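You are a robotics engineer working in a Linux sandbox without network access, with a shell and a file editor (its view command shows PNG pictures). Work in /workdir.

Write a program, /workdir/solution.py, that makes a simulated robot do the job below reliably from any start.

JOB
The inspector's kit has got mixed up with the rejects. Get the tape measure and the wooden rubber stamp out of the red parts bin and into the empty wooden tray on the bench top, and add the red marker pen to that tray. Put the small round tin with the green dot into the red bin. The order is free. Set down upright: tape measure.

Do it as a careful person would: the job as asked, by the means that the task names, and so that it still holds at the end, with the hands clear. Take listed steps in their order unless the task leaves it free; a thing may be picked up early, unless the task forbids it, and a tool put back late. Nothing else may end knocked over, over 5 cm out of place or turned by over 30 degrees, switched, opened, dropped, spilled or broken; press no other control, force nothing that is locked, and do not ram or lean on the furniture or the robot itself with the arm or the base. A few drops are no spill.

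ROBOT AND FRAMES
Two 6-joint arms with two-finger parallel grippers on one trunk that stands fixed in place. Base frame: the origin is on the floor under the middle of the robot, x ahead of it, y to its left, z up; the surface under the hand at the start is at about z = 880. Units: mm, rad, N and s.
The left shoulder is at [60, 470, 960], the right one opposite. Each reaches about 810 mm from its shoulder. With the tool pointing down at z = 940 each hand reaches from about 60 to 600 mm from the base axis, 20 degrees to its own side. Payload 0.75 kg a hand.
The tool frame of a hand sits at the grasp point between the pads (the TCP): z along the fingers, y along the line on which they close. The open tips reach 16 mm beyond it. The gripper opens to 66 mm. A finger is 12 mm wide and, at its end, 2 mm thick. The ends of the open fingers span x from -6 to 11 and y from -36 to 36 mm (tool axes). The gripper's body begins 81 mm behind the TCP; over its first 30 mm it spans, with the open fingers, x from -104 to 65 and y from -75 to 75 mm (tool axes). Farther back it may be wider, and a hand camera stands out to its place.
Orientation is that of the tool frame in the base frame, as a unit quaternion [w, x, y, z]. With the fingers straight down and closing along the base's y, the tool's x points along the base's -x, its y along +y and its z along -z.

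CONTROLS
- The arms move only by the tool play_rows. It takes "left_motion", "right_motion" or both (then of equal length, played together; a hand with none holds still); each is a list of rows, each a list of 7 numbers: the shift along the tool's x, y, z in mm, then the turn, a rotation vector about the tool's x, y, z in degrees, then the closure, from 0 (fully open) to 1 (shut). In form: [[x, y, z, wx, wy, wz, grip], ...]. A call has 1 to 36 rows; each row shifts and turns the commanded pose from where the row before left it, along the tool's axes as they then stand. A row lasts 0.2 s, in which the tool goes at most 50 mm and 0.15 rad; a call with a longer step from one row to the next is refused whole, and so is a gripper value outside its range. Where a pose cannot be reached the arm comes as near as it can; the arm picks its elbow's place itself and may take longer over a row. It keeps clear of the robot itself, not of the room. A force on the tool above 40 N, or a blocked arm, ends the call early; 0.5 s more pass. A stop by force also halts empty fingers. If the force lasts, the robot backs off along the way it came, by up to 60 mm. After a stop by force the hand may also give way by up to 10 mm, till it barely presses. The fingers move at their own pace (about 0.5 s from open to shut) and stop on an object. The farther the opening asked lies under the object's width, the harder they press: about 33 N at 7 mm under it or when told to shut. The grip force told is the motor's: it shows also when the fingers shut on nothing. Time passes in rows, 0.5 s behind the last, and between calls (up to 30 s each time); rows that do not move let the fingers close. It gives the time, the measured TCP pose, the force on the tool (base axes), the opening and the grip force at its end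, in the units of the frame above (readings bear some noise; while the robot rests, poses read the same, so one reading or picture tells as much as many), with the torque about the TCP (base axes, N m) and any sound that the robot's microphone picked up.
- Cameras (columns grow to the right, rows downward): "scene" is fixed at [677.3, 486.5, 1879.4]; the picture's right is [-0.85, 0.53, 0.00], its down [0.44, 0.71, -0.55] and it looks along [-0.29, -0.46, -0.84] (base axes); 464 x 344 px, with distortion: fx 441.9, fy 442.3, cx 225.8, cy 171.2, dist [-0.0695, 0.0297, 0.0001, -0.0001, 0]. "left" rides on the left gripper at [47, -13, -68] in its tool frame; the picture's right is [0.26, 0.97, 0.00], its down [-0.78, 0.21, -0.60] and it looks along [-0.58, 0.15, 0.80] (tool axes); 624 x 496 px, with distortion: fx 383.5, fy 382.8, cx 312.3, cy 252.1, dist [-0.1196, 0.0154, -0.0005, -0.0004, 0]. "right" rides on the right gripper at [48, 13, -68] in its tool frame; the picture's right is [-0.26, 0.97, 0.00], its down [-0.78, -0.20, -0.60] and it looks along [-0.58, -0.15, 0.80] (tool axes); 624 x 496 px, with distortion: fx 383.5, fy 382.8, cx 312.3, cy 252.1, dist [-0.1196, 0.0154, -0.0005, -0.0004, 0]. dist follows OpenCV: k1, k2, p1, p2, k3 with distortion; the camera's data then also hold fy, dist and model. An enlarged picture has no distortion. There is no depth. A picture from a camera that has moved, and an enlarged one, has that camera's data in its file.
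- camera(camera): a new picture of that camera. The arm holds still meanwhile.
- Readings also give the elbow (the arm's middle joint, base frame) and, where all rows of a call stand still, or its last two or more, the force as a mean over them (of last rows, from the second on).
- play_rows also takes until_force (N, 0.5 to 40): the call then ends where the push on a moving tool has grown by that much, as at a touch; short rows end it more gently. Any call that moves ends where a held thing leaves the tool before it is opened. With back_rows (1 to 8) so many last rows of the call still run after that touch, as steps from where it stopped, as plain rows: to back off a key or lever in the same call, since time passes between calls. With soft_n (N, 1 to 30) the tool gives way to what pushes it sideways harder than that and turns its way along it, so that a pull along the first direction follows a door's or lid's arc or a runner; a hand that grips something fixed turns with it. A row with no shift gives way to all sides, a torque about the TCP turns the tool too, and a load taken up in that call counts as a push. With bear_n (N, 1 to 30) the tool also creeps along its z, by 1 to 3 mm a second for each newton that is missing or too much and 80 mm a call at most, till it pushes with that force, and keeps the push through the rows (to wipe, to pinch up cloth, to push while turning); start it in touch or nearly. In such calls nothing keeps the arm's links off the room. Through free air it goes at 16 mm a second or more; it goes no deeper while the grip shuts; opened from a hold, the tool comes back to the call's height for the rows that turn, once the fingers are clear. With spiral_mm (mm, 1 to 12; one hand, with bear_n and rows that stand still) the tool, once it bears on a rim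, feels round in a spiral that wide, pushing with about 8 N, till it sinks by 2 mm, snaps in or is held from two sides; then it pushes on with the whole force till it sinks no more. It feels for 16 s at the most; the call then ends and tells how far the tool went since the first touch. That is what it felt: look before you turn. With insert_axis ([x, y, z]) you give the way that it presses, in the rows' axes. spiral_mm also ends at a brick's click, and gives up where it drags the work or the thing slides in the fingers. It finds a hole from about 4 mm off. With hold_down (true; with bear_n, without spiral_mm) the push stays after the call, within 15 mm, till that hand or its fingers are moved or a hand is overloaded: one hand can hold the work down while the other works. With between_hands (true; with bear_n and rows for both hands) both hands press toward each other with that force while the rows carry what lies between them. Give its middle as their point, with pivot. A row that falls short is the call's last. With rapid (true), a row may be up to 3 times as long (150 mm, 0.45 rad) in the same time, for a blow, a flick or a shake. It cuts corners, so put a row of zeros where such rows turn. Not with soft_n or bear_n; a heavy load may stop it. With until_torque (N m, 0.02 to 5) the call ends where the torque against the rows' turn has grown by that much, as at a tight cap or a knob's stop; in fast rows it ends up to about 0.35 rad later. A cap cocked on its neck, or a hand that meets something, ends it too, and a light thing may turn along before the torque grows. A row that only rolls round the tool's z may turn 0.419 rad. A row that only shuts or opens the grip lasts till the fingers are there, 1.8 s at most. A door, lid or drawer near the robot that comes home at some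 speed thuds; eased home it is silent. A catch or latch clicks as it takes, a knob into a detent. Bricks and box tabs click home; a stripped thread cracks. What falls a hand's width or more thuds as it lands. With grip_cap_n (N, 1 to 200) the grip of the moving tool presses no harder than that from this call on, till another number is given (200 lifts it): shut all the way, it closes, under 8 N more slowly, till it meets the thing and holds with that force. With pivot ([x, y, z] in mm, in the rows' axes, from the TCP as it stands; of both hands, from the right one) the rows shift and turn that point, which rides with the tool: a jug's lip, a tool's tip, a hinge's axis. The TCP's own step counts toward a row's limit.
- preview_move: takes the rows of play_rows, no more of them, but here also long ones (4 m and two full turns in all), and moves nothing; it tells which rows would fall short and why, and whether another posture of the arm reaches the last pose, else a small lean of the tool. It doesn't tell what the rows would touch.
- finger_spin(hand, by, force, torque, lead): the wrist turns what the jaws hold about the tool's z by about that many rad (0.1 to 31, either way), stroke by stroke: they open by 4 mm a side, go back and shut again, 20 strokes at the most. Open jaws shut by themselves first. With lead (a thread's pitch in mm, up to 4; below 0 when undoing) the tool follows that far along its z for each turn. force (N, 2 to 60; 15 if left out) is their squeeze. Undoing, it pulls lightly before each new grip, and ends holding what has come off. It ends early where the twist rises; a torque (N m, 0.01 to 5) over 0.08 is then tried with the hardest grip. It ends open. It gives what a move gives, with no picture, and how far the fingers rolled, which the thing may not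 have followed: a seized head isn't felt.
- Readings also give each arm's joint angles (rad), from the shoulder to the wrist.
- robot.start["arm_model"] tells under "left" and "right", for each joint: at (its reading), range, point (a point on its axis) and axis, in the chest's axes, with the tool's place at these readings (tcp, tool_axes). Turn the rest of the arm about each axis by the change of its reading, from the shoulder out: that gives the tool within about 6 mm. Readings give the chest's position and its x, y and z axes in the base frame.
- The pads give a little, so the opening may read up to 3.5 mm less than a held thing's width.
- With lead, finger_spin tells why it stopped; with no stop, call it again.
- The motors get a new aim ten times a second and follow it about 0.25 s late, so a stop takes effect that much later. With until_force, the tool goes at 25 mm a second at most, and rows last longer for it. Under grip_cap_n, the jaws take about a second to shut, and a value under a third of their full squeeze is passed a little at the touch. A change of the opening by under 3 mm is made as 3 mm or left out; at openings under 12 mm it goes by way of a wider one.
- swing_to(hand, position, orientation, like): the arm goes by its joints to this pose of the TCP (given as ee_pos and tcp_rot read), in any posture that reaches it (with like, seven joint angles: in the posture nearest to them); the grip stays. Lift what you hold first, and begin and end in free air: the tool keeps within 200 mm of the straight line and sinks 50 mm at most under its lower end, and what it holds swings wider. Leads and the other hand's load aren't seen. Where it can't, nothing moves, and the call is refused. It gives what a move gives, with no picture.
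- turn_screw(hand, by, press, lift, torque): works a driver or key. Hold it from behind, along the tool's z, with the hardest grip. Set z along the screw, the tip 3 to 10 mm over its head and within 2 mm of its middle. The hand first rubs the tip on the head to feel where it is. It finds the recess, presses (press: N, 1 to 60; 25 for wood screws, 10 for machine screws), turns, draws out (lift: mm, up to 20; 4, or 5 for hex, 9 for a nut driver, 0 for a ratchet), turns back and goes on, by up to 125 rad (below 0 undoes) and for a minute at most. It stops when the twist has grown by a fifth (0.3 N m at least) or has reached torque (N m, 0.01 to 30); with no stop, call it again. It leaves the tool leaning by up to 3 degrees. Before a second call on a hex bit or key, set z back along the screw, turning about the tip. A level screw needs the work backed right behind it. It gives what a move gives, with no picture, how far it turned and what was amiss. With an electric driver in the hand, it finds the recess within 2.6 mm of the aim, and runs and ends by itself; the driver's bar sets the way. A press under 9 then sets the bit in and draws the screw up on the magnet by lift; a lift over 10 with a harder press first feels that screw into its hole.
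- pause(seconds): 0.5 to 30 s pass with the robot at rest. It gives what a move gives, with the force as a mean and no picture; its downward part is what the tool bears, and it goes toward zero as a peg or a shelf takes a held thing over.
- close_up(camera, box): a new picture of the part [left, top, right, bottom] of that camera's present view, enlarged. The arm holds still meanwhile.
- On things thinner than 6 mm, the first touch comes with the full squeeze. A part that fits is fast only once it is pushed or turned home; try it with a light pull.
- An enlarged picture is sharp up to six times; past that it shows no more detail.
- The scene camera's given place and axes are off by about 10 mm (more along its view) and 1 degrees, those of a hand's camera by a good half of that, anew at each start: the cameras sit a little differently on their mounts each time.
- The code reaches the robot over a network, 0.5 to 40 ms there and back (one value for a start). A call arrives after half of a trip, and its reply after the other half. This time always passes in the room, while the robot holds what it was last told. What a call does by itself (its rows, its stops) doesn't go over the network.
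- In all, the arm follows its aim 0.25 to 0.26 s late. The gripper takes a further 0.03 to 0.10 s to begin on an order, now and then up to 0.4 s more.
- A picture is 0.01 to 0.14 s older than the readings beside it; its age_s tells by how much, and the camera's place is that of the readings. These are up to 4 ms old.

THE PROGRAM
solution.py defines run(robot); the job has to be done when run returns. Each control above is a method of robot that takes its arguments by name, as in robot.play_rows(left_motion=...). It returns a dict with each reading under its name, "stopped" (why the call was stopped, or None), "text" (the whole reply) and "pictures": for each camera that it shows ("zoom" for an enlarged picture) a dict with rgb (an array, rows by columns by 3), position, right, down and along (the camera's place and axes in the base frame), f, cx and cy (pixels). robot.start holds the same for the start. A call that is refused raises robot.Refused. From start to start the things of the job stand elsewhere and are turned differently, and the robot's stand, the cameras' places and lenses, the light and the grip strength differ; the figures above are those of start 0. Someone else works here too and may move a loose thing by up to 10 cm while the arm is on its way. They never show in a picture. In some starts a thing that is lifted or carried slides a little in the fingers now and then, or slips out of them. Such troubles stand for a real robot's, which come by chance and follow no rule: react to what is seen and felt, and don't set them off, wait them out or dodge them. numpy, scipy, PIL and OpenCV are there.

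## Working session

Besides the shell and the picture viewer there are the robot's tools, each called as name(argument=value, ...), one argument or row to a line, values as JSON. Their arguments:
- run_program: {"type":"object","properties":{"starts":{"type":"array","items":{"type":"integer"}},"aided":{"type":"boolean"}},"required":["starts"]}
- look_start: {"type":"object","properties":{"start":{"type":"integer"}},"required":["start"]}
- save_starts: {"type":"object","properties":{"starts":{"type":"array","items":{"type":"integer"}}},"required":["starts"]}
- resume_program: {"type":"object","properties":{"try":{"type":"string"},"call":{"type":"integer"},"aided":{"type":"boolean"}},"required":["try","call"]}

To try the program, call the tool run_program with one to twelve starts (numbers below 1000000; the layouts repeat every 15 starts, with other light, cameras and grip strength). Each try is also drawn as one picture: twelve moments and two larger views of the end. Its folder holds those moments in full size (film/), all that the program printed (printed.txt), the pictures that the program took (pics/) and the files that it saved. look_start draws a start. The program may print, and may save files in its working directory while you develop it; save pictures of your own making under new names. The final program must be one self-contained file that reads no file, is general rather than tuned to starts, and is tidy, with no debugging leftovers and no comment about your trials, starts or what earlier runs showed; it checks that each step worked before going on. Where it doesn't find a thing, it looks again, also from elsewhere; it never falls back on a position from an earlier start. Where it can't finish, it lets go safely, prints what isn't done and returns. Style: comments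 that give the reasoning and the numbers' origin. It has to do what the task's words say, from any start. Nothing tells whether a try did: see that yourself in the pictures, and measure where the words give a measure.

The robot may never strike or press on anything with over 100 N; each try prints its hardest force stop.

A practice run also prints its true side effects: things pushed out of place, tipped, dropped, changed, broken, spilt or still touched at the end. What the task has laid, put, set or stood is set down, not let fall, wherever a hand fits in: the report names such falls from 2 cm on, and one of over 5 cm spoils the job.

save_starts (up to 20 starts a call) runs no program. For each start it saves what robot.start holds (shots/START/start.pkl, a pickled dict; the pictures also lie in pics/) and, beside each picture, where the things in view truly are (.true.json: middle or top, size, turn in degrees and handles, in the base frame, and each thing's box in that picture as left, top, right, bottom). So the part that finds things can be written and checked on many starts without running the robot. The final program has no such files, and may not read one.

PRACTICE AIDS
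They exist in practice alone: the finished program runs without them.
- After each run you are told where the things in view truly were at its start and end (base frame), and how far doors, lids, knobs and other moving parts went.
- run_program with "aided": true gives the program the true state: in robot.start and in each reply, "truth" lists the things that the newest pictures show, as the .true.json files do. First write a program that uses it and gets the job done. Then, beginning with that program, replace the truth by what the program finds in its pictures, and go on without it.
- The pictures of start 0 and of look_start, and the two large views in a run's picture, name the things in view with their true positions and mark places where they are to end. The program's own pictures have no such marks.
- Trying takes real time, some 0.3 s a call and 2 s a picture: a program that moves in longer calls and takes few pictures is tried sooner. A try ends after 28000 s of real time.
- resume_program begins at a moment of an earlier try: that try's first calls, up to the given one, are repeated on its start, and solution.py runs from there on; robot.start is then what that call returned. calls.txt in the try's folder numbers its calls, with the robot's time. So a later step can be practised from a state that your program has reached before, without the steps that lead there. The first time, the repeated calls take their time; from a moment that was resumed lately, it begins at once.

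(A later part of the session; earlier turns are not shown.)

```bash
cd /workdir && sed -n 1520,1813p solution.py
```

```text
        force reading is too rough for that, but the arm is soft (about 1.5 N a mm): the load
        stands when the hand stays behind its command. Friction can hold the hand back as well,
        so no joint may turn back on the way, and a touch high up needs three steps of proof."""
        self.follow(shaft(self.hand, raised(goal, slide), RUN_IN, 6)[::-1], touching=True)
        heights, stops = [self.tool[2, 3] - goal[2, 3]], 0
        while heights[-1] > -15 and len(heights) < 30:
            stopped = self.nudge(-4)
            heights.append(self.tool[2, 3] - goal[2, 3])
            if stopped:  # friction may have done that, so the proof begins anew
                heights, stops = heights[-1:], stops + 1
                if heights[-1] < 4 or stops == 5:
                    break
            steps = 2 if heights[-1] < 8 else 3
            sunk = heights[-1 - steps] - heights[-1] if len(heights) > steps else np.inf
            if sunk < 1.25 * steps:
                self.nudge(3 * steps - sunk)  # takes most of the pressure off
                break

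    def look(self):
        picture = self.robot.camera(camera=self.hand)["pictures"][self.hand]
        move, load = self.carrying, []
        if move:  # the thing covers the picture from where it should hang to where it may
            held = self.tool @ inv(move.grasp)
            load = [np.vstack(corners) for corners in zip(*(
                bodies_of(move.name, inv(self.tool) @ raised(held, -slide))
                for slide in (0, SLIDES[move.name])))]
        return self.world.observe(self.hand, picture, self.told, self.gap, load)


# --------------------------------------------------------------------------------------- job

def outlook(x, y, z, degrees, lean=0.0):
    return pointing_down((x, y, z), np.radians(degrees), np.radians(lean))


def outlook_over(frame, degrees=0):
    """The hand and its pose that bring a place into the open upper part of the picture."""
    place = frame[:3, 3] + about(2, np.radians(degrees)) @ [-80, 20 * np.sign(frame[1, 3]), 0]
    x, y = np.clip(place[:2], [260, -480], [420, 480])
    return nearer_hand(frame), outlook(x, y, 1135, degrees)


# Each hand waits before its own shoulder and looks across the bench, above all but the frame.
PARKED = {"left": outlook(320, 430, 1150, -75), "right": outlook(320, -450, 1150, 75)}
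TRIES = 18  # grasps for one thing; a fruitless search for it or for a way to grasp it counts as 3


class Job:
    def __init__(self, robot):
        self.robot, self.world = robot, World(robot.start["pictures"])
        self.arms = {hand: Arm(robot, self.world, hand) for hand in HANDS}
        self.tries = Counter()

    # Looking

    def park(self, hand):
        if distance(self.arms[hand].tool, PARKED[hand]) > 60:
            self.arms[hand].travel(PARKED[hand])

    def go(self, hand, goal, within=None):
        """Takes a hand somewhere, once the other one is out of its way."""
        self.park("right" if hand == "left" else "left")
        self.arms[hand].travel(goal, within)

    def look(self, hand):
        """Updates all things from the hand's view, those that are known first."""
        view, held = self.arms[hand].look(), [arm.carrying.name for arm in self.arms.values()
                                              if arm.carrying]
        for name in sorted(GOALS, key=lambda name: name not in self.world.poses):
            if name not in held and not self.unknown(LANDMARKS):
                self.world.sight(view, name)

    def look_from(self, hand, tool):
        self.go(hand, tool)
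        self.look(hand)

    def outlooks(self, names):
        """Places to look from: over where the things were last, across the bench, down into the
        containers, and then over the rest of the bench."""
        lost = self.world.lost
        yield from [outlook_over(lost[name]) for name in names if name in lost]
        yield from PARKED.items()
        for name in LANDMARKS:
            if name in self.world.poses:
                yield outlook_over(self.world.poses[name])
        for x, y, degrees in ((330, 300, 0), (400, 300, 90), (400, 150, -90), (400, 100, 90)):
            yield "left", outlook(x, y, 1140, degrees, -10)
            yield "right", outlook(x, -y, 1140, -degrees, -10)

    def unknown(self, names):
        return [name for name in names if name not in self.world.poses]

    def survey(self, names, least=0):
        """Looks from one place after another until these things are known."""
        for count, (hand, tool) in enumerate(self.outlooks(self.unknown(names))):
            if count >= least and not self.unknown(names):
                break
            self.look_from(hand, tool)

    def is_home(self, name):
        frame, goal = self.world.poses.get(name), GOALS[name]
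        return (frame is not None and goal in self.world.poses
                and self.world.share_inside(name, frame, goal) > 0.97
                and (name != "tape" or frame[2, 2] > 0.9))

    # Handling

    def home_in(self, move):
        """Brings the hand over the thing, guided by pictures."""
        name, arm, world, grip = move.name, self.arms[move.hand], self.world, move.grip
        planned = world.poses[name]
        world.tried.append(planned @ move.grasp)
        if not grip.opening:  # for a drag; shut fingers fit into corners where open ones do not
            arm.set_opening(0)
        self.go(move.hand, raised(planned @ move.grasp, HOVER), within=3)
        for _ in range(3):
            if not world.sight(arm.look(), name) or self.unknown(LANDMARKS):
                world.lose(name)
                raise Setback(f"the {LABELS[name]} is not where it was")
            frame = world.poses[name]
            if (distance(frame, planned) > 20 or angle_between(frame, planned) > 0.35
                    or Planner(world, name).grasp_room(frame, grip, move.grasp[None]) < LEAST_ROOM):
                raise Setback(f"the {LABELS[name]} lies otherwise than planned for")
            hover = within_reach(move.hand, raised(frame @ move.grasp, HOVER))
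            if distance(arm.tool, hover) < 5 and angle_between(arm.tool, hover) < 0.08:
                break
            arm.move(hover, 10, within=3)
        arm.set_opening(grip.opening)
        entry = frame @ run_up(name, grip, move.grasp)
        arm.reach(shaft(move.hand, raised(entry, 14), HOVER - 14, 8)[::-1], 2, tries=3)

    def drag(self, move):
        """Slides the thing below the hand to its spot."""
        arm = self.arms[move.hand]
        start, end = (frame @ move.grasp for frame in (self.world.poses[move.name], self.spot()))
        arm.follow(shaft(move.hand, start, 14, 4)[::-1] + path_between(move.hand, start, end, 5),
                   touching=True)
        self.world.disturb(move.name)
        arm.lift(45)  # the fingers are to open above the bin's walls
        arm.withdraw()

    def pick(self, move):
        """Shuts the fingers on the thing below the hand, and lifts it."""
        name, arm, world, grip = move.name, self.arms[move.hand], self.world, move.grip
        for grasp in [run_up(name, grip, move.grasp), move.grasp][0 if grip.run_up else 1:]:
            # Friction alone leaves the hand up to 6 mm short.
            arm.move(world.poses[name] @ grasp, 4, within=2, tries=2, blocked=8)
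        if world.sight(arm.look(), name) and distance(arm.tool, world.poses[name] @ move.grasp) > 8:
            raise Setback(f"the {LABELS[name]} is not between the fingers")
        arm.set_opening(0)
        world.disturb(name)
        if abs(arm.gap - grip.width) > (2.5 if grip is CHORD_GRIP else 6):  # short chords slip
            raise Setback(f"the fingers missed the {LABELS[name]}")
        arm.carrying = move
        arm.lift(25)

    def check_spot(self, move):
        """Keeps the spot for a load if it is still free and in reach, or else aims at the best
        other one: in the thing's container, or failing that on the bench."""
        planner, spot = Planner(self.world, move.name), self.spot()
        for spots in (lambda: (spot[None], np.zeros(1)), lambda: planner.container_spots(spot),
                      lambda: planner.bench_spots(spot, [move.hand])):
            best = planner.best_set_down(move.hand, spot, move.grip, move.grasp[None], np.zeros(1),
                                         *spots())
            if best[0] < np.inf:
                self.aim_at(move.name, best[2])
                return

    def put(self, hand):
        """Carries the load to its spot, checks the spot by a picture, and sets the load down."""
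        arm = self.arms[hand]
        move = arm.carrying

        def above_spot():
            return raised(self.spot() @ move.grasp, SLIDES[move.name] + RUN_IN)

        self.go(hand, above_spot(), within=4)
        for _ in range(3):
            self.look(hand)
            self.survey(LANDMARKS)
            self.check_spot(move)
            hover = within_reach(hand, above_spot())
            if distance(arm.tool, hover) < 10 and angle_between(arm.tool, hover) < 0.15:
                break
            self.go(hand, above_spot(), within=4)
        self.release(arm, self.spot())
        self.look(hand)

    def aim_at(self, name, spot):
        """Notes a spot relative to a container, whose pose is corrected with every picture."""
        self.ground = self.world.container_of(name, spot) or "bin"
        self.local_spot = inv(self.world.last_poses[self.ground]) @ spot

    def spot(self):
        return self.world.last_poses[self.ground] @ self.local_spot

    def release(self, arm, spot):
        """Sets the load down on a spot below it, and draws the fingers up clear of it."""
        move = arm.carrying
        arm.touch_down(spot @ move.grasp, SLIDES[move.name])
        self.world.settle(move.name, spot)
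        del self.world.unsettled[move.name]
        arm.carrying = None
        arm.set_opening(release_gap(move.grip))
        if move.grip.run_up:
            arm.move(arm.tool @ inv(move.grasp) @ run_up(move.name, move.grip, move.grasp), 4)
        arm.withdraw()

    def free_hands(self):
        """Ends with both hands open and clear. A load is set down, never let fall."""
        for hand, arm in self.arms.items():
            if arm.carrying:
                self.put(hand)
            elif arm.opening < FULL_GAP:
                arm.set_opening(max(arm.opening, min(arm.gap + 16, FULL_GAP)))
                arm.withdraw()

    # The whole

    def pending(self, names):
        """A thing that fell into its container still has to be taken up and set down properly."""
        return [name for name in names if self.tries[name] < TRIES
                and (name in self.world.unsettled or not self.is_home(name))]

    def next_move(self):
        """What to do next; None if nothing is left that can be done."""
        for stage in STAGES:
            while True:
                names = self.pending(stage)
                if not names:
                    break
                self.survey([*LANDMARKS, *names])
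                self.survey(LANDMARKS)  # one may have been lost from sight on the way
                if self.unknown(LANDMARKS):
                    return None
                names = self.pending(names)
                known = [name for name in names if name in self.world.poses]
                move = "tape" in known and rescue_move(self.world) or next_move(self.world, known)
                if move:
                    return move
                for name in names:
                    self.tries[name] += 3
                    if name in self.world.poses:  # it may lie otherwise than it seemed
                        degrees = (0, 90, -90)[self.tries[name] // 3 % 3]
                        self.look_from(*outlook_over(self.world.poses[name], degrees))
        return None

    def work(self):
        surveyed = inspected = False
        for _ in range(5 * TRIES):
            try:
                if not surveyed:  # four views from different sides calibrate both arms
                    self.survey([*LANDMARKS, *GOALS], least=4)
                    surveyed = True
                self.free_hands()
                move = self.next_move()
                if move:
                    inspected = False
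                    self.tries[move.name] += 1
                    self.aim_at(move.name, move.spot)
                    self.home_in(move)
                    if move.grip.width:
                        self.pick(move)
                        self.put(move.hand)
                    else:
                        self.drag(move)
                elif inspected or self.unknown(LANDMARKS):
                    break
                else:
                    for name in LANDMARKS:
                        self.look_from(*outlook_over(self.world.last_poses[name]))
                    inspected = True
            except (Setback, self.robot.Refused) as setback:
                print(setback)

    def wind_up(self):
        """Puts down what is still held right where it is, and draws both hands back."""
        for hand, arm in self.arms.items():
            try:
                if arm.carrying:
                    held = arm.tool @ inv(arm.carrying.grasp)
                    self.release(arm, self.world.resting(arm.carrying.name, held))
                self.park(hand)
            except (Setback, self.robot.Refused) as setback:
                print(setback)


def run(robot):
    job = Job(robot)
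    job.work()
    job.wind_up()
    for name, goal in GOALS.items():
        if not job.is_home(name):
            print(f"Not done: the {LABELS[name]} was not seen in its place in the {goal}.")
```

run_program(
  starts=[310,311,312,313,314,315,316,317,318,319],
)

```text
start 310: the program ran to its end; ended at 418 s after 210 calls; force stops 0; side effects: none; picture: runs/048_start310/film.png
truly, at the start (base frame, mm): tape measure middle [380.0, 70.0, 917.0], turned -90.0 degrees; wooden tray top [420.0, -130.0, 884.0], turned -90.0 degrees; rubber stamp middle [465.0, 70.0, 923.0], turned -90.0 degrees; marker pen middle [363.0, -269.0, 889.0], turned -179.0 degrees; green-dot desiccant tin middle [369.0, 200.0, 887.0], turned -163.0 degrees; reject bin top [420.0, 70.0, 884.0], turned -90.0 degrees; bench scale tare button middle [561.0, 370.0, 944.0], slid to -0.0 (shut 0.0, open 2.0); brass cartridge middle [592.0, -560.0, 893.0], turned 3.0 degrees; brass cartridge middle [614.0, -560.0, 893.0], turned 3.0 degrees; left bench drawer middle [399.0, 450.0, 752.0], slid to 0.0 (shut 0.0, open 360.0); right bench drawer middle [399.0, -450.0, 752.0], slid to 0.0 (shut 0.0, open 360.0); brass cartridge middle [592.0, -300.0, 897.0], turned 3.0 degrees; metal frame middle [700.0, -300.0, 1045.0], turned -90.0 degrees; brass cartridge middle [635.0, -560.0, 893.0], turned 3.0 degrees; lot card middle [600.0, 640.0, 881.0], turned -90.0 degrees; brass cartridge middle [614.0, -300.0, 897.0], turned 3.0 degrees
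truly, at the end (base frame, mm): tape measure middle [354.0, -107.0, 922.0], turned -15.0 degrees; wooden tray top [421.0, -129.0, 884.0], turned -90.0 degrees; rubber stamp middle [449.0, -97.0, 928.0], turned -9.0 degrees; marker pen middle [415.0, -151.0, 898.0], turned -179.0 degrees; green-dot desiccant tin middle [426.0, 44.0, 891.0], turned -163.0 degrees; reject bin top [420.0, 70.0, 884.0], turned -90.0 degrees; bench scale tare button middle [561.0, 370.0, 944.0], slid to -0.0 (shut 0.0, open 2.0); brass cartridge middle [592.0, -560.0, 893.0], turned 3.0 degrees; brass cartridge middle [592.0, -300.0, 897.0], turned 3.0 degrees; brass cartridge middle [614.0, -560.0, 893.0], turned 3.0 degrees; left bench drawer middle [399.0, 450.0, 752.0], slid to 0.0 (shut 0.0, open 360.0); right bench drawer middle [399.0, -450.0, 752.0], slid to 0.0 (shut 0.0, open 360.0); metal frame middle [700.0, -300.0, 1045.0], turned -90.0 degrees; brass cartridge middle [614.0, -300.0, 897.0], turned 3.0 degrees; brass cartridge middle [635.0, -560.0, 893.0], turned 3.0 degrees; brass cartridge middle [635.0, -300.0, 897.0], turned 3.0 degrees
truly, parts that move: bench scale tare button slides from 0 (shut) to 2 (open) mm: -0 at the start, -0 to -0 on the way, -0 at the end; left bench drawer slides from 0 (shut) to 360 (open) mm: 0 at the start, 0 to 0 on the way, 0 at the end; right bench drawer slides from 0 (shut) to 360 (open) mm: 0 at the start, 0 to 0 on the way, 0 at the end

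start 311: the program ran to its end; ended at 471 s after 244 calls; force stops 8, the hardest at 40 N; side effects: none; picture: runs/048_start311/film.png
truly, at the start (base frame, mm): tape measure middle [380.0, 70.0, 917.0], turned -90.0 degrees; wooden tray top [351.0, -192.0, 884.0], turned 146.0 degrees; rubber stamp middle [465.0, 70.0, 923.0], turned -90.0 degrees; marker pen middle [457.0, -427.0, 889.0], turned 97.0 degrees; green-dot desiccant tin middle [446.0, 283.0, 887.0], turned -27.0 degrees; reject bin top [420.0, 70.0, 884.0], turned -90.0 degrees; empty wooden tray middle [351.0, -192.0, 893.0], turned 146.0 degrees; bench scale tare button middle [561.0, 370.0, 944.0], slid to -0.0 (shut 0.0, open 2.0); reject bin middle [420.0, 70.0, 942.0], turned -90.0 degrees; metal frame middle [700.0, -300.0, 1045.0], turned -90.0 degrees; brass cartridge middle [592.0, -300.0, 897.0], turned 3.0 degrees; brass cartridge middle [614.0, -300.0, 897.0], turned 3.0 degrees; left bench drawer middle [399.0, 450.0, 752.0], slid to 0.0 (shut 0.0, open 360.0)
truly, at the end (base frame, mm): tape measure middle [323.0, -195.0, 922.0], turned -95.0 degrees; wooden tray top [351.0, -192.0, 884.0], turned 146.0 degrees; rubber stamp middle [362.0, -134.0, 928.0], turned -64.0 degrees; marker pen middle [376.0, -198.0, 898.0], turned -124.0 degrees; green-dot desiccant tin middle [415.0, 41.0, 891.0], turned 168.0 degrees; reject bin top [420.0, 70.0, 884.0], turned -90.0 degrees; bench scale tare button middle [561.0, 370.0, 944.0], slid to -0.0 (shut 0.0, open 2.0); empty wooden tray middle [351.0, -192.0, 893.0], turned 146.0 degrees; brass cartridge middle [592.0, -300.0, 897.0], turned 3.0 degrees; brass cartridge middle [592.0, -560.0, 893.0], turned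 3.0 degrees; brass cartridge middle [614.0, -560.0, 893.0], turned 3.0 degrees; right bench drawer middle [399.0, -450.0, 752.0], slid to 0.0 (shut 0.0, open 360.0); left bench drawer middle [399.0, 450.0, 752.0], slid to 0.0 (shut 0.0, open 360.0); metal frame middle [700.0, -300.0, 1045.0], turned -90.0 degrees; brass cartridge middle [614.0, -300.0, 897.0], turned 3.0 degrees; brass cartridge middle [635.0, -560.0, 893.0], turned 3.0 degrees
truly, parts that move: bench scale tare button slides from 0 (shut) to 2 (open) mm: -0 at the start, -0 to -0 on the way, -0 at the end; left bench drawer slides from 0 (shut) to 360 (open) mm: 0 at the start, 0 to 0 on the way, 0 at the end; right bench drawer slides from 0 (shut) to 360 (open) mm: 0 at the start, 0 to 0 on the way, 0 at the end
the tin slipped out of the fingers

start 312: the program ran to its end; ended at 319 s after 160 calls; force stops 2, the hardest at 40 N; side effects: none; picture: runs/048_start312/film.png
truly, at the start (base frame, mm): tape measure middle [380.0, 70.0, 917.0], turned -90.0 degrees; wooden tray top [405.0, -110.0, 884.0], turned 92.0 degrees; rubber stamp middle [465.0, 70.0, 923.0], turned -90.0 degrees; marker pen middle [299.0, -297.0, 889.0], turned -109.0 degrees; green-dot desiccant tin middle [438.0, 367.0, 887.0], turned 128.0 degrees; reject bin top [420.0, 70.0, 884.0], turned -90.0 degrees; empty wooden tray middle [405.0, -110.0, 893.0], turned 92.0 degrees; bench scale tare button middle [562.0, 370.0, 944.0], slid to -0.0 (shut 0.0, open 2.0); reject bin middle [420.0, 70.0, 942.0], turned -90.0 degrees; left bench drawer middle [399.0, 450.0, 752.0], slid to 0.0 (shut 0.0, open 360.0)
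truly, at the end (base frame, mm): tape measure middle [434.0, -81.0, 922.0], turned -162.0 degrees; wooden tray top [405.0, -110.0, 884.0], turned 92.0 degrees; rubber stamp middle [347.0, -77.0, 928.0], turned 166.0 degrees; marker pen middle [412.0, -131.0, 898.0], turned -178.0 degrees; green-dot desiccant tin middle [426.0, 44.0, 891.0], turned 78.0 degrees; reject bin top [417.0, 69.0, 884.0], turned -90.0 degrees; bench scale tare button middle [562.0, 370.0, 944.0], slid to -0.0 (shut 0.0, open 2.0); brass cartridge middle [592.0, -300.0, 897.0], turned 3.0 degrees; brass cartridge middle [592.0, -560.0, 893.0], turned 3.0 degrees; brass cartridge middle [613.0, -560.0, 893.0], turned 3.0 degrees; left bench drawer middle [399.0, 450.0, 752.0], slid to 0.0 (shut 0.0, open 360.0); right bench drawer middle [399.0, -450.0, 752.0], slid to 0.0 (shut 0.0, open 360.0); metal frame middle [700.0, -300.0, 1045.0], turned -90.0 degrees; brass cartridge middle [614.0, -300.0, 897.0], turned 3.0 degrees; brass cartridge middle [635.0, -300.0, 897.0], turned 3.0 degrees; brass cartridge middle [635.0, -560.0, 893.0], turned 3.0 degrees
truly, parts that move: bench scale tare button slides from 0 (shut) to 2 (open) mm: -0 at the start, -0 to -0 on the way, -0 at the end; left bench drawer slides from 0 (shut) to 360 (open) mm: 0 at the start, 0 to 0 on the way, 0 at the end; right bench drawer slides from 0 (shut) to 360 (open) mm: 0 at the start, 0 to 0 on the way, 0 at the end

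start 313: the program ran to its end; ended at 278 s after 140 calls; force stops 0; side effects: none; picture: runs/048_start313/film.png
truly, at the start (base frame, mm): tape measure middle [380.0, 120.0, 917.0], turned -90.0 degrees; wooden tray top [389.0, -76.0, 884.0], turned 84.0 degrees; rubber stamp middle [465.0, 120.0, 923.0], turned -90.0 degrees; marker pen middle [416.0, -222.0, 889.0], turned -26.0 degrees; green-dot desiccant tin middle [471.0, 260.0, 887.0], turned -11.0 degrees; reject bin top [420.0, 120.0, 884.0], turned -90.0 degrees; reject bin middle [420.0, 120.0, 942.0], turned -90.0 degrees; empty wooden tray middle [389.0, -76.0, 893.0], turned 84.0 degrees
truly, at the end (base frame, mm): tape measure middle [324.0, -44.0, 922.0], turned 161.0 degrees; wooden tray top [389.0, -76.0, 884.0], turned 84.0 degrees; rubber stamp middle [421.0, -41.0, 928.0], turned -157.0 degrees; marker pen middle [393.0, -100.0, 898.0], turned -5.0 degrees; green-dot desiccant tin middle [400.0, 150.0, 891.0], turned 95.0 degrees; reject bin top [420.0, 120.0, 884.0], turned -90.0 degrees; bench scale tare button middle [562.0, 420.0, 944.0], slid to -0.0 (shut 0.0, open 2.0); brass cartridge middle [592.0, -510.0, 893.0], turned 3.0 degrees; brass cartridge middle [613.0, -510.0, 893.0], turned 3.0 degrees; reject bin middle [420.0, 120.0, 942.0], turned -90.0 degrees; left bench drawer middle [399.0, 500.0, 752.0], slid to 0.0 (shut 0.0, open 360.0); right bench drawer middle [399.0, -400.0, 752.0], slid to 0.0 (shut 0.0, open 360.0); brass cartridge middle [635.0, -510.0, 893.0], turned 3.0 degrees; brass cartridge middle [592.0, -250.0, 897.0], turned 3.0 degrees; brass cartridge middle [657.0, -510.0, 893.0], turned 3.0 degrees; metal frame middle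 [700.0, -250.0, 1045.0], turned -90.0 degrees
truly, parts that move: right bench drawer slides from 0 (shut) to 360 (open) mm: 0 at the start, 0 to 0 on the way, 0 at the end; bench scale tare button slides from 0 (shut) to 2 (open) mm: -0 at the start, -0 to -0 on the way, -0 at the end; left bench drawer slides from 0 (shut) to 360 (open) mm: 0 at the start, 0 to 0 on the way, 0 at the end

start 314: the program ran to its end; ended at 498 s after 266 calls; force stops 0; side effects: none; picture: runs/048_start314/film.png
truly, at the start (base frame, mm): tape measure middle [380.0, 70.0, 917.0], turned -90.0 degrees; wooden tray top [377.0, -188.0, 884.0], turned -68.0 degrees; rubber stamp middle [465.0, 70.0, 923.0], turned -90.0 degrees; marker pen middle [314.0, -380.0, 889.0], turned 32.0 degrees; green-dot desiccant tin middle [343.0, 364.0, 887.0], turned -27.0 degrees; empty wooden tray middle [377.0, -188.0, 893.0], turned -68.0 degrees; bench scale tare button middle [562.0, 370.0, 944.0], slid to -0.0 (shut 0.0, open 2.0); reject bin middle [420.0, 70.0, 942.0], turned -90.0 degrees; left bench drawer middle [399.0, 450.0, 752.0], slid to 0.0 (shut 0.0, open 360.0)
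truly, at the end (base frame, mm): tape measure middle [406.0, -150.0, 922.0], turned 6.0 degrees; wooden tray top [377.0, -188.0, 884.0], turned -68.0 degrees; rubber stamp middle [312.0, -197.0, 928.0], turned -148.0 degrees; marker pen middle [395.0, -208.0, 898.0], turned 22.0 degrees; green-dot desiccant tin middle [420.0, 50.0, 891.0], turned -12.0 degrees; reject bin top [414.0, 71.0, 884.0], turned -90.0 degrees; bench scale tare button middle [562.0, 370.0, 944.0], slid to -0.0 (shut 0.0, open 2.0); empty wooden tray middle [377.0, -188.0, 893.0], turned -68.0 degrees; brass cartridge middle [592.0, -560.0, 893.0], turned 3.0 degrees; brass cartridge middle [592.0, -300.0, 897.0], turned 3.0 degrees; brass cartridge middle [613.0, -560.0, 893.0], turned 3.0 degrees; right bench drawer middle [399.0, -450.0, 752.0], slid to 0.0 (shut 0.0, open 360.0); left bench drawer middle [399.0, 450.0, 752.0], slid to 0.0 (shut 0.0, open 360.0); metal frame middle [700.0, -300.0, 1045.0], turned -90.0 degrees; brass cartridge middle [614.0, -300.0, 897.0], turned 3.0 degrees; brass cartridge middle [635.0, -560.0, 893.0], turned 3.0 degrees
truly, parts that move: bench scale tare button slides from 0 (shut) to 2 (open) mm: -0 at the start, -0 to -0 on the way, -0 at the end; left bench drawer slides from 0 (shut) to 360 (open) mm: 0 at the start, 0 to 0 on the way, 0 at the end; right bench drawer slides from 0 (shut) to 360 (open) mm: 0 at the start, 0 to 0 on the way, 0 at the end
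the fingers missed the marker pen

start 315: the program ran to its end; ended at 472 s after 205 calls; force stops 0; side effects: none; picture: runs/048_start315/film.png
truly, at the start (base frame, mm): tape measure middle [380.0, 70.0, 917.0], turned -90.0 degrees; wooden tray top [449.0, -99.0, 884.0], turned 91.0 degrees; rubber stamp middle [465.0, 70.0, 923.0], turned -90.0 degrees; marker pen middle [453.0, -427.0, 889.0], turned 83.0 degrees; green-dot desiccant tin middle [296.0, 277.0, 887.0], turned -125.0 degrees; reject bin top [420.0, 70.0, 884.0], turned -90.0 degrees; empty wooden tray middle [449.0, -99.0, 893.0], turned 91.0 degrees; bench scale tare button middle [562.0, 370.0, 944.0], slid to -0.0 (shut 0.0, open 2.0); reject bin middle [420.0, 70.0, 942.0], turned -90.0 degrees; metal frame middle [700.0, -300.0, 1045.0], turned -90.0 degrees; brass cartridge middle [592.0, -300.0, 897.0], turned 3.0 degrees; brass cartridge middle [614.0, -300.0, 897.0], turned 3.0 degrees; left bench drawer middle [399.0, 450.0, 752.0], slid to 0.0 (shut 0.0, open 360.0)
truly, at the end (base frame, mm): tape measure middle [468.0, -77.0, 922.0], turned -179.0 degrees; wooden tray top [449.0, -99.0, 884.0], turned 91.0 degrees; rubber stamp middle [384.0, -72.0, 928.0], turned -172.0 degrees; marker pen middle [444.0, -118.0, 898.0], turned -179.0 degrees; green-dot desiccant tin middle [411.0, 54.0, 891.0], turned -126.0 degrees; reject bin top [415.0, 73.0, 884.0], turned -90.0 degrees; bench scale tare button middle [562.0, 370.0, 944.0], slid to -0.0 (shut 0.0, open 2.0); brass cartridge middle [592.0, -300.0, 897.0], turned 3.0 degrees; brass cartridge middle [592.0, -560.0, 893.0], turned 3.0 degrees; brass cartridge middle [613.0, -560.0, 893.0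], turned 3.0 degrees; right bench drawer middle [399.0, -450.0, 752.0], slid to 0.0 (shut 0.0, open 360.0); left bench drawer middle [399.0, 450.0, 752.0], slid to 0.0 (shut 0.0, open 360.0); metal frame middle [700.0, -300.0, 1045.0], turned -90.0 degrees; brass cartridge middle [614.0, -300.0, 897.0], turned 3.0 degrees; brass cartridge middle [635.0, -300.0, 897.0], turned 3.0 degrees; brass cartridge middle [635.0, -560.0, 893.0], turned 3.0 degrees
truly, parts that move: bench scale tare button slides from 0 (shut) to 2 (open) mm: -0 at the start, -0 to -0 on the way, -0 at the end; left bench drawer slides from 0 (shut) to 360 (open) mm: 0 at the start, 0 to 0 on the way, 0 at the end; right bench drawer slides from 0 (shut) to 360 (open) mm: 0 at the start, 0 to 0 on the way, 0 at the end
the tape measure lies otherwise than planned for
the tape measure slipped out of the fingers

start 316: the program ran to its end; ended at 351 s after 184 calls; force stops 0; side effects: none; picture: runs/048_start316/film.png
truly, at the start (base frame, mm): tape measure middle [430.0, 120.0, 917.0], turned -90.0 degrees; wooden tray top [399.0, -90.0, 884.0], turned 89.0 degrees; rubber stamp middle [515.0, 120.0, 923.0], turned -90.0 degrees; marker pen middle [409.0, -300.0, 889.0], turned 69.0 degrees; green-dot desiccant tin middle [434.0, 305.0, 887.0], turned -132.0 degrees; bench scale tare button middle [611.0, 420.0, 944.0], slid to -0.0 (shut 0.0, open 2.0); left bench drawer middle [449.0, 500.0, 752.0], slid to 0.0 (shut 0.0, open 360.0); brass cartridge middle [642.0, -510.0, 893.0], turned 3.0 degrees; right bench drawer middle [449.0, -400.0, 752.0], slid to 0.0 (shut 0.0, open 360.0); brass cartridge middle [664.0, -510.0, 893.0], turned 3.0 degrees
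truly, at the end (base frame, mm): tape measure middle [468.0, -67.0, 922.0], turned -17.0 degrees; wooden tray top [399.0, -90.0, 884.0], turned 89.0 degrees; rubber stamp middle [332.0, -52.0, 928.0], turned -177.0 degrees; marker pen middle [391.0, -103.0, 898.0], turned 178.0 degrees; green-dot desiccant tin middle [442.0, 97.0, 891.0], turned 138.0 degrees; reject bin top [470.0, 120.0, 884.0], turned -90.0 degrees; bench scale tare button middle [611.0, 420.0, 944.0], slid to -0.0 (shut 0.0, open 2.0); reject bin middle [470.0, 120.0, 942.0], turned -90.0 degrees; right bench drawer middle [449.0, -400.0, 752.0], slid to 0.0 (shut 0.0, open 360.0); brass cartridge middle [642.0, -510.0, 893.0], turned 3.0 degrees; left bench drawer middle [449.0, 500.0, 752.0], slid to 0.0 (shut 0.0, open 360.0); brass cartridge middle [664.0, -510.0, 893.0], turned 3.0 degrees
truly, parts that move: bench scale tare button slides from 0 (shut) to 2 (open) mm: -0 at the start, -0 to -0 on the way, -0 at the end; left bench drawer slides from 0 (shut) to 360 (open) mm: 0 at the start, 0 to 0 on the way, 0 at the end; right bench drawer slides from 0 (shut) to 360 (open) mm: 0 at the start, 0 to 0 on the way, 0 at the end
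the marker pen is not between the fingers

start 317: the program ran to its end; ended at 331 s after 190 calls; force stops 5, the hardest at 40 N; side effects: none; picture: runs/048_start317/film.png
truly, at the start (base frame, mm): tape measure middle [380.0, 120.0, 917.0], turned -90.0 degrees; wooden tray top [395.0, -69.0, 884.0], turned 76.0 degrees; rubber stamp middle [465.0, 120.0, 923.0], turned -90.0 degrees; marker pen middle [305.0, -327.0, 889.0], turned -4.0 degrees; green-dot desiccant tin middle [329.0, 369.0, 887.0], turned -78.0 degrees; reject bin middle [420.0, 120.0, 942.0], turned -90.0 degrees; empty wooden tray middle [395.0, -69.0, 893.0], turned 76.0 degrees; brass cartridge middle [592.0, -510.0, 893.0], turned 3.0 degrees; brass cartridge middle [614.0, -510.0, 893.0], turned 3.0 degrees; right bench drawer middle [399.0, -400.0, 752.0], slid to 0.0 (shut 0.0, open 360.0); brass cartridge middle [635.0, -510.0, 893.0], turned 3.0 degrees; brass cartridge middle [592.0, -250.0, 897.0], turned 3.0 degrees; brass cartridge middle [657.0, -510.0, 893.0], turned 3.0 degrees
truly, at the end (base frame, mm): tape measure middle [417.0, -57.0, 922.0], turned -13.0 degrees; wooden tray top [395.0, -69.0, 884.0], turned 76.0 degrees; rubber stamp middle [338.0, -23.0, 928.0], turned 167.0 degrees; marker pen middle [385.0, -90.0, 898.0], turned -14.0 degrees; green-dot desiccant tin middle [428.0, 136.0, 891.0], turned 116.0 degrees; reject bin top [420.0, 120.0, 884.0], turned -90.0 degrees; bench scale tare button middle [561.0, 420.0, 944.0], slid to -0.0 (shut 0.0, open 2.0); brass cartridge middle [592.0, -510.0, 893.0], turned 3.0 degrees; brass cartridge middle [614.0, -510.0, 893.0], turned 3.0 degrees; reject bin middle [420.0, 120.0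, 942.0], turned -90.0 degrees; right bench drawer middle [399.0, -400.0, 752.0], slid to 0.0 (shut 0.0, open 360.0); left bench drawer middle [399.0, 500.0, 752.0], slid to 0.0 (shut 0.0, open 360.0); brass cartridge middle [592.0, -250.0, 897.0], turned 3.0 degrees; brass cartridge middle [635.0, -510.0, 893.0], turned 3.0 degrees; brass cartridge middle [657.0, -510.0, 893.0], turned 3.0 degrees; metal frame middle [700.0, -250.0, 1045.0], turned -90.0 degrees
truly, parts that move: right bench drawer slides from 0 (shut) to 360 (open) mm: 0 at the start, 0 to 0 on the way, 0 at the end; left bench drawer slides from 0 (shut) to 360 (open) mm: 0 at the start, 0 to 0 on the way, 0 at the end; bench scale tare button slides from 0 (shut) to 2 (open) mm: -0 at the start, -0 to -0 on the way, -0 at the end

start 318: the program ran to its end; ended at 395 s after 206 calls; force stops 5, the hardest at 40 N; side effects: none; picture: runs/048_start318/film.png
truly, at the start (base frame, mm): tape measure middle [380.0, 70.0, 917.0], turned -90.0 degrees; wooden tray top [420.0, -130.0, 884.0], turned -90.0 degrees; rubber stamp middle [465.0, 70.0, 923.0], turned -90.0 degrees; marker pen middle [496.0, -314.0, 889.0], turned -75.0 degrees; green-dot desiccant tin middle [304.0, 302.0, 887.0], turned -57.0 degrees; empty wooden tray middle [420.0, -130.0, 893.0], turned -90.0 degrees; bench scale tare button middle [561.0, 370.0, 944.0], slid to -0.0 (shut 0.0, open 2.0); reject bin middle [420.0, 70.0, 942.0], turned -90.0 degrees; metal frame middle [700.0, -300.0, 1045.0], turned -90.0 degrees; brass cartridge middle [592.0, -300.0, 897.0], turned 3.0 degrees; brass cartridge middle [614.0, -300.0, 897.0], turned 3.0 degrees
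truly, at the end (base frame, mm): tape measure middle [416.0, -116.0, 922.0], turned -14.0 degrees; wooden tray top [421.0, -130.0, 884.0], turned -90.0 degrees; rubber stamp middle [344.0, -110.0, 928.0], turned -119.0 degrees; marker pen middle [429.0, -153.0, 898.0], turned 0.0 degrees; green-dot desiccant tin middle [416.0, 53.0, 891.0], turned -45.0 degrees; reject bin top [420.0, 70.0, 884.0], turned -90.0 degrees; bench scale tare button middle [561.0, 370.0, 944.0], slid to -0.0 (shut 0.0, open 2.0); brass cartridge middle [592.0, -300.0, 897.0], turned 3.0 degrees; brass cartridge middle [592.0, -560.0, 893.0], turned 3.0 degrees; brass cartridge middle [614.0, -560.0, 893.0], turned 3.0 degrees; right bench drawer middle [399.0, -450.0, 752.0], slid to 0.0 (shut 0.0, open 360.0); metal frame middle [700.0, -300.0, 1045.0], turned -90.0 degrees; left bench drawer middle [399.0, 450.0, 752.0], slid to 0.0 (shut 0.0, open 360.0); brass cartridge middle [614.0, -300.0, 897.0], turned 3.0 degrees; brass cartridge middle [635.0, -300.0, 897.0], turned 3.0 degrees; brass cartridge middle [635.0, -560.0, 893.0], turned 3.0 degrees
truly, parts that move: bench scale tare button slides from 0 (shut) to 2 (open) mm: -0 at the start, -0 to -0 on the way, -0 at the end; right bench drawer slides from 0 (shut) to 360 (open) mm: 0 at the start, 0 to 0 on the way, 0 at the end; left bench drawer slides from 0 (shut) to 360 (open) mm: 0 at the start, 0 to 0 on the way, 0 at the end

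start 319: the program ran to its end; ended at 361 s after 184 calls; force stops 0; side effects: none; picture: runs/048_start319/film.png
truly, at the start (base frame, mm): tape measure middle [380.0, 70.0, 917.0], turned -90.0 degrees; wooden tray top [409.0, -111.0, 884.0], turned 99.0 degrees; rubber stamp middle [465.0, 70.0, 923.0], turned -90.0 degrees; marker pen middle [432.0, -421.0, 889.0], turned 138.0 degrees; green-dot desiccant tin middle [342.0, 317.0, 887.0], turned 131.0 degrees; reject bin top [420.0, 70.0, 884.0], turned -90.0 degrees; bench scale tare button middle [561.0, 370.0, 944.0], slid to -0.0 (shut 0.0, open 2.0); brass cartridge middle [592.0, -560.0, 893.0], turned 3.0 degrees; brass cartridge middle [614.0, -560.0, 893.0], turned 3.0 degrees; right bench drawer middle [399.0, -450.0, 752.0], slid to 0.0 (shut 0.0, open 360.0); left bench drawer middle [399.0, 450.0, 752.0], slid to 0.0 (shut 0.0, open 360.0); brass cartridge middle [592.0, -300.0, 897.0], turned 3.0 degrees; metal frame middle [700.0, -300.0, 1045.0], turned -90.0 degrees; brass cartridge middle [635.0, -560.0, 893.0], turned 3.0 degrees; lot card middle [600.0, 640.0, 881.0], turned -90.0 degrees; brass cartridge middle [614.0, -300.0, 897.0], turned 3.0 degrees
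truly, at the end (base frame, mm): tape measure middle [340.0, -90.0, 922.0], turned -5.0 degrees; wooden tray top [409.0, -111.0, 884.0], turned 99.0 degrees; rubber stamp middle [412.0, -87.0, 928.0], turned 174.0 degrees; marker pen middle [421.0, -131.0, 898.0], turned -171.0 degrees; green-dot desiccant tin middle [435.0, 46.0, 891.0], turned 11.0 degrees; reject bin top [418.0, 70.0, 884.0], turned -90.0 degrees; bench scale tare button middle [561.0, 370.0, 944.0], slid to -0.0 (shut 0.0, open 2.0); brass cartridge middle [592.0, -300.0, 897.0], turned 3.0 degrees; brass cartridge middle [592.0, -560.0, 893.0], turned 3.0 degrees; left bench drawer middle [399.0, 450.0, 752.0], slid to 0.0 (shut 0.0, open 360.0); brass cartridge middle [614.0, -560.0, 893.0], turned 3.0 degrees; right bench drawer middle [399.0, -450.0, 752.0], slid to 0.0 (shut 0.0, open 360.0); metal frame middle [700.0, -300.0, 1045.0], turned -90.0 degrees; brass cartridge middle [614.0, -300.0, 897.0], turned 3.0 degrees; brass cartridge middle [635.0, -300.0, 897.0], turned 3.0 degrees; brass cartridge middle [635.0, -560.0, 893.0], turned 3.0 degrees
truly, parts that move: bench scale tare button slides from 0 (shut) to 2 (open) mm: -0 at the start, -0 to -0 on the way, -0 at the end; right bench drawer slides from 0 (shut) to 360 (open) mm: 0 at the start, 0 to 0 on the way, 0 at the end; left bench drawer slides from 0 (shut) to 360 (open) mm: 0 at the start, 0 to 0 on the way, 0 at the end
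```

View /workdir/runs/048_start315/film.png

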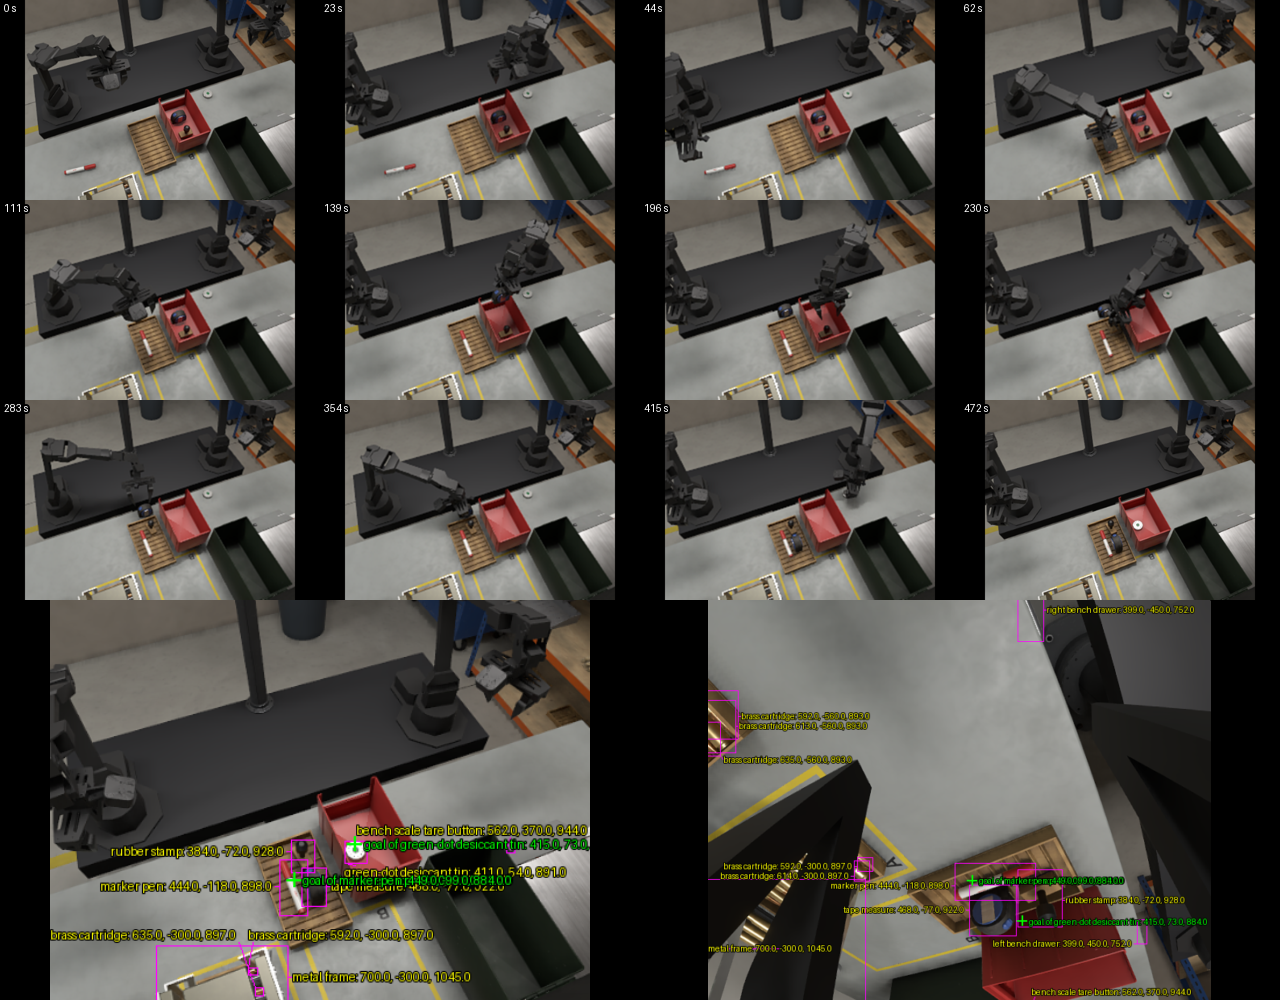

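```bash
cd /workdir && cp solution.py solution_048.py && cat runs/048_start315/printed.txt && wc -l runs/048_start315/calls.txt
```

```text
the tape measure lies otherwise than planned for
the tape measure slipped out of the fingers
205 runs/048_start315/calls.txt
```

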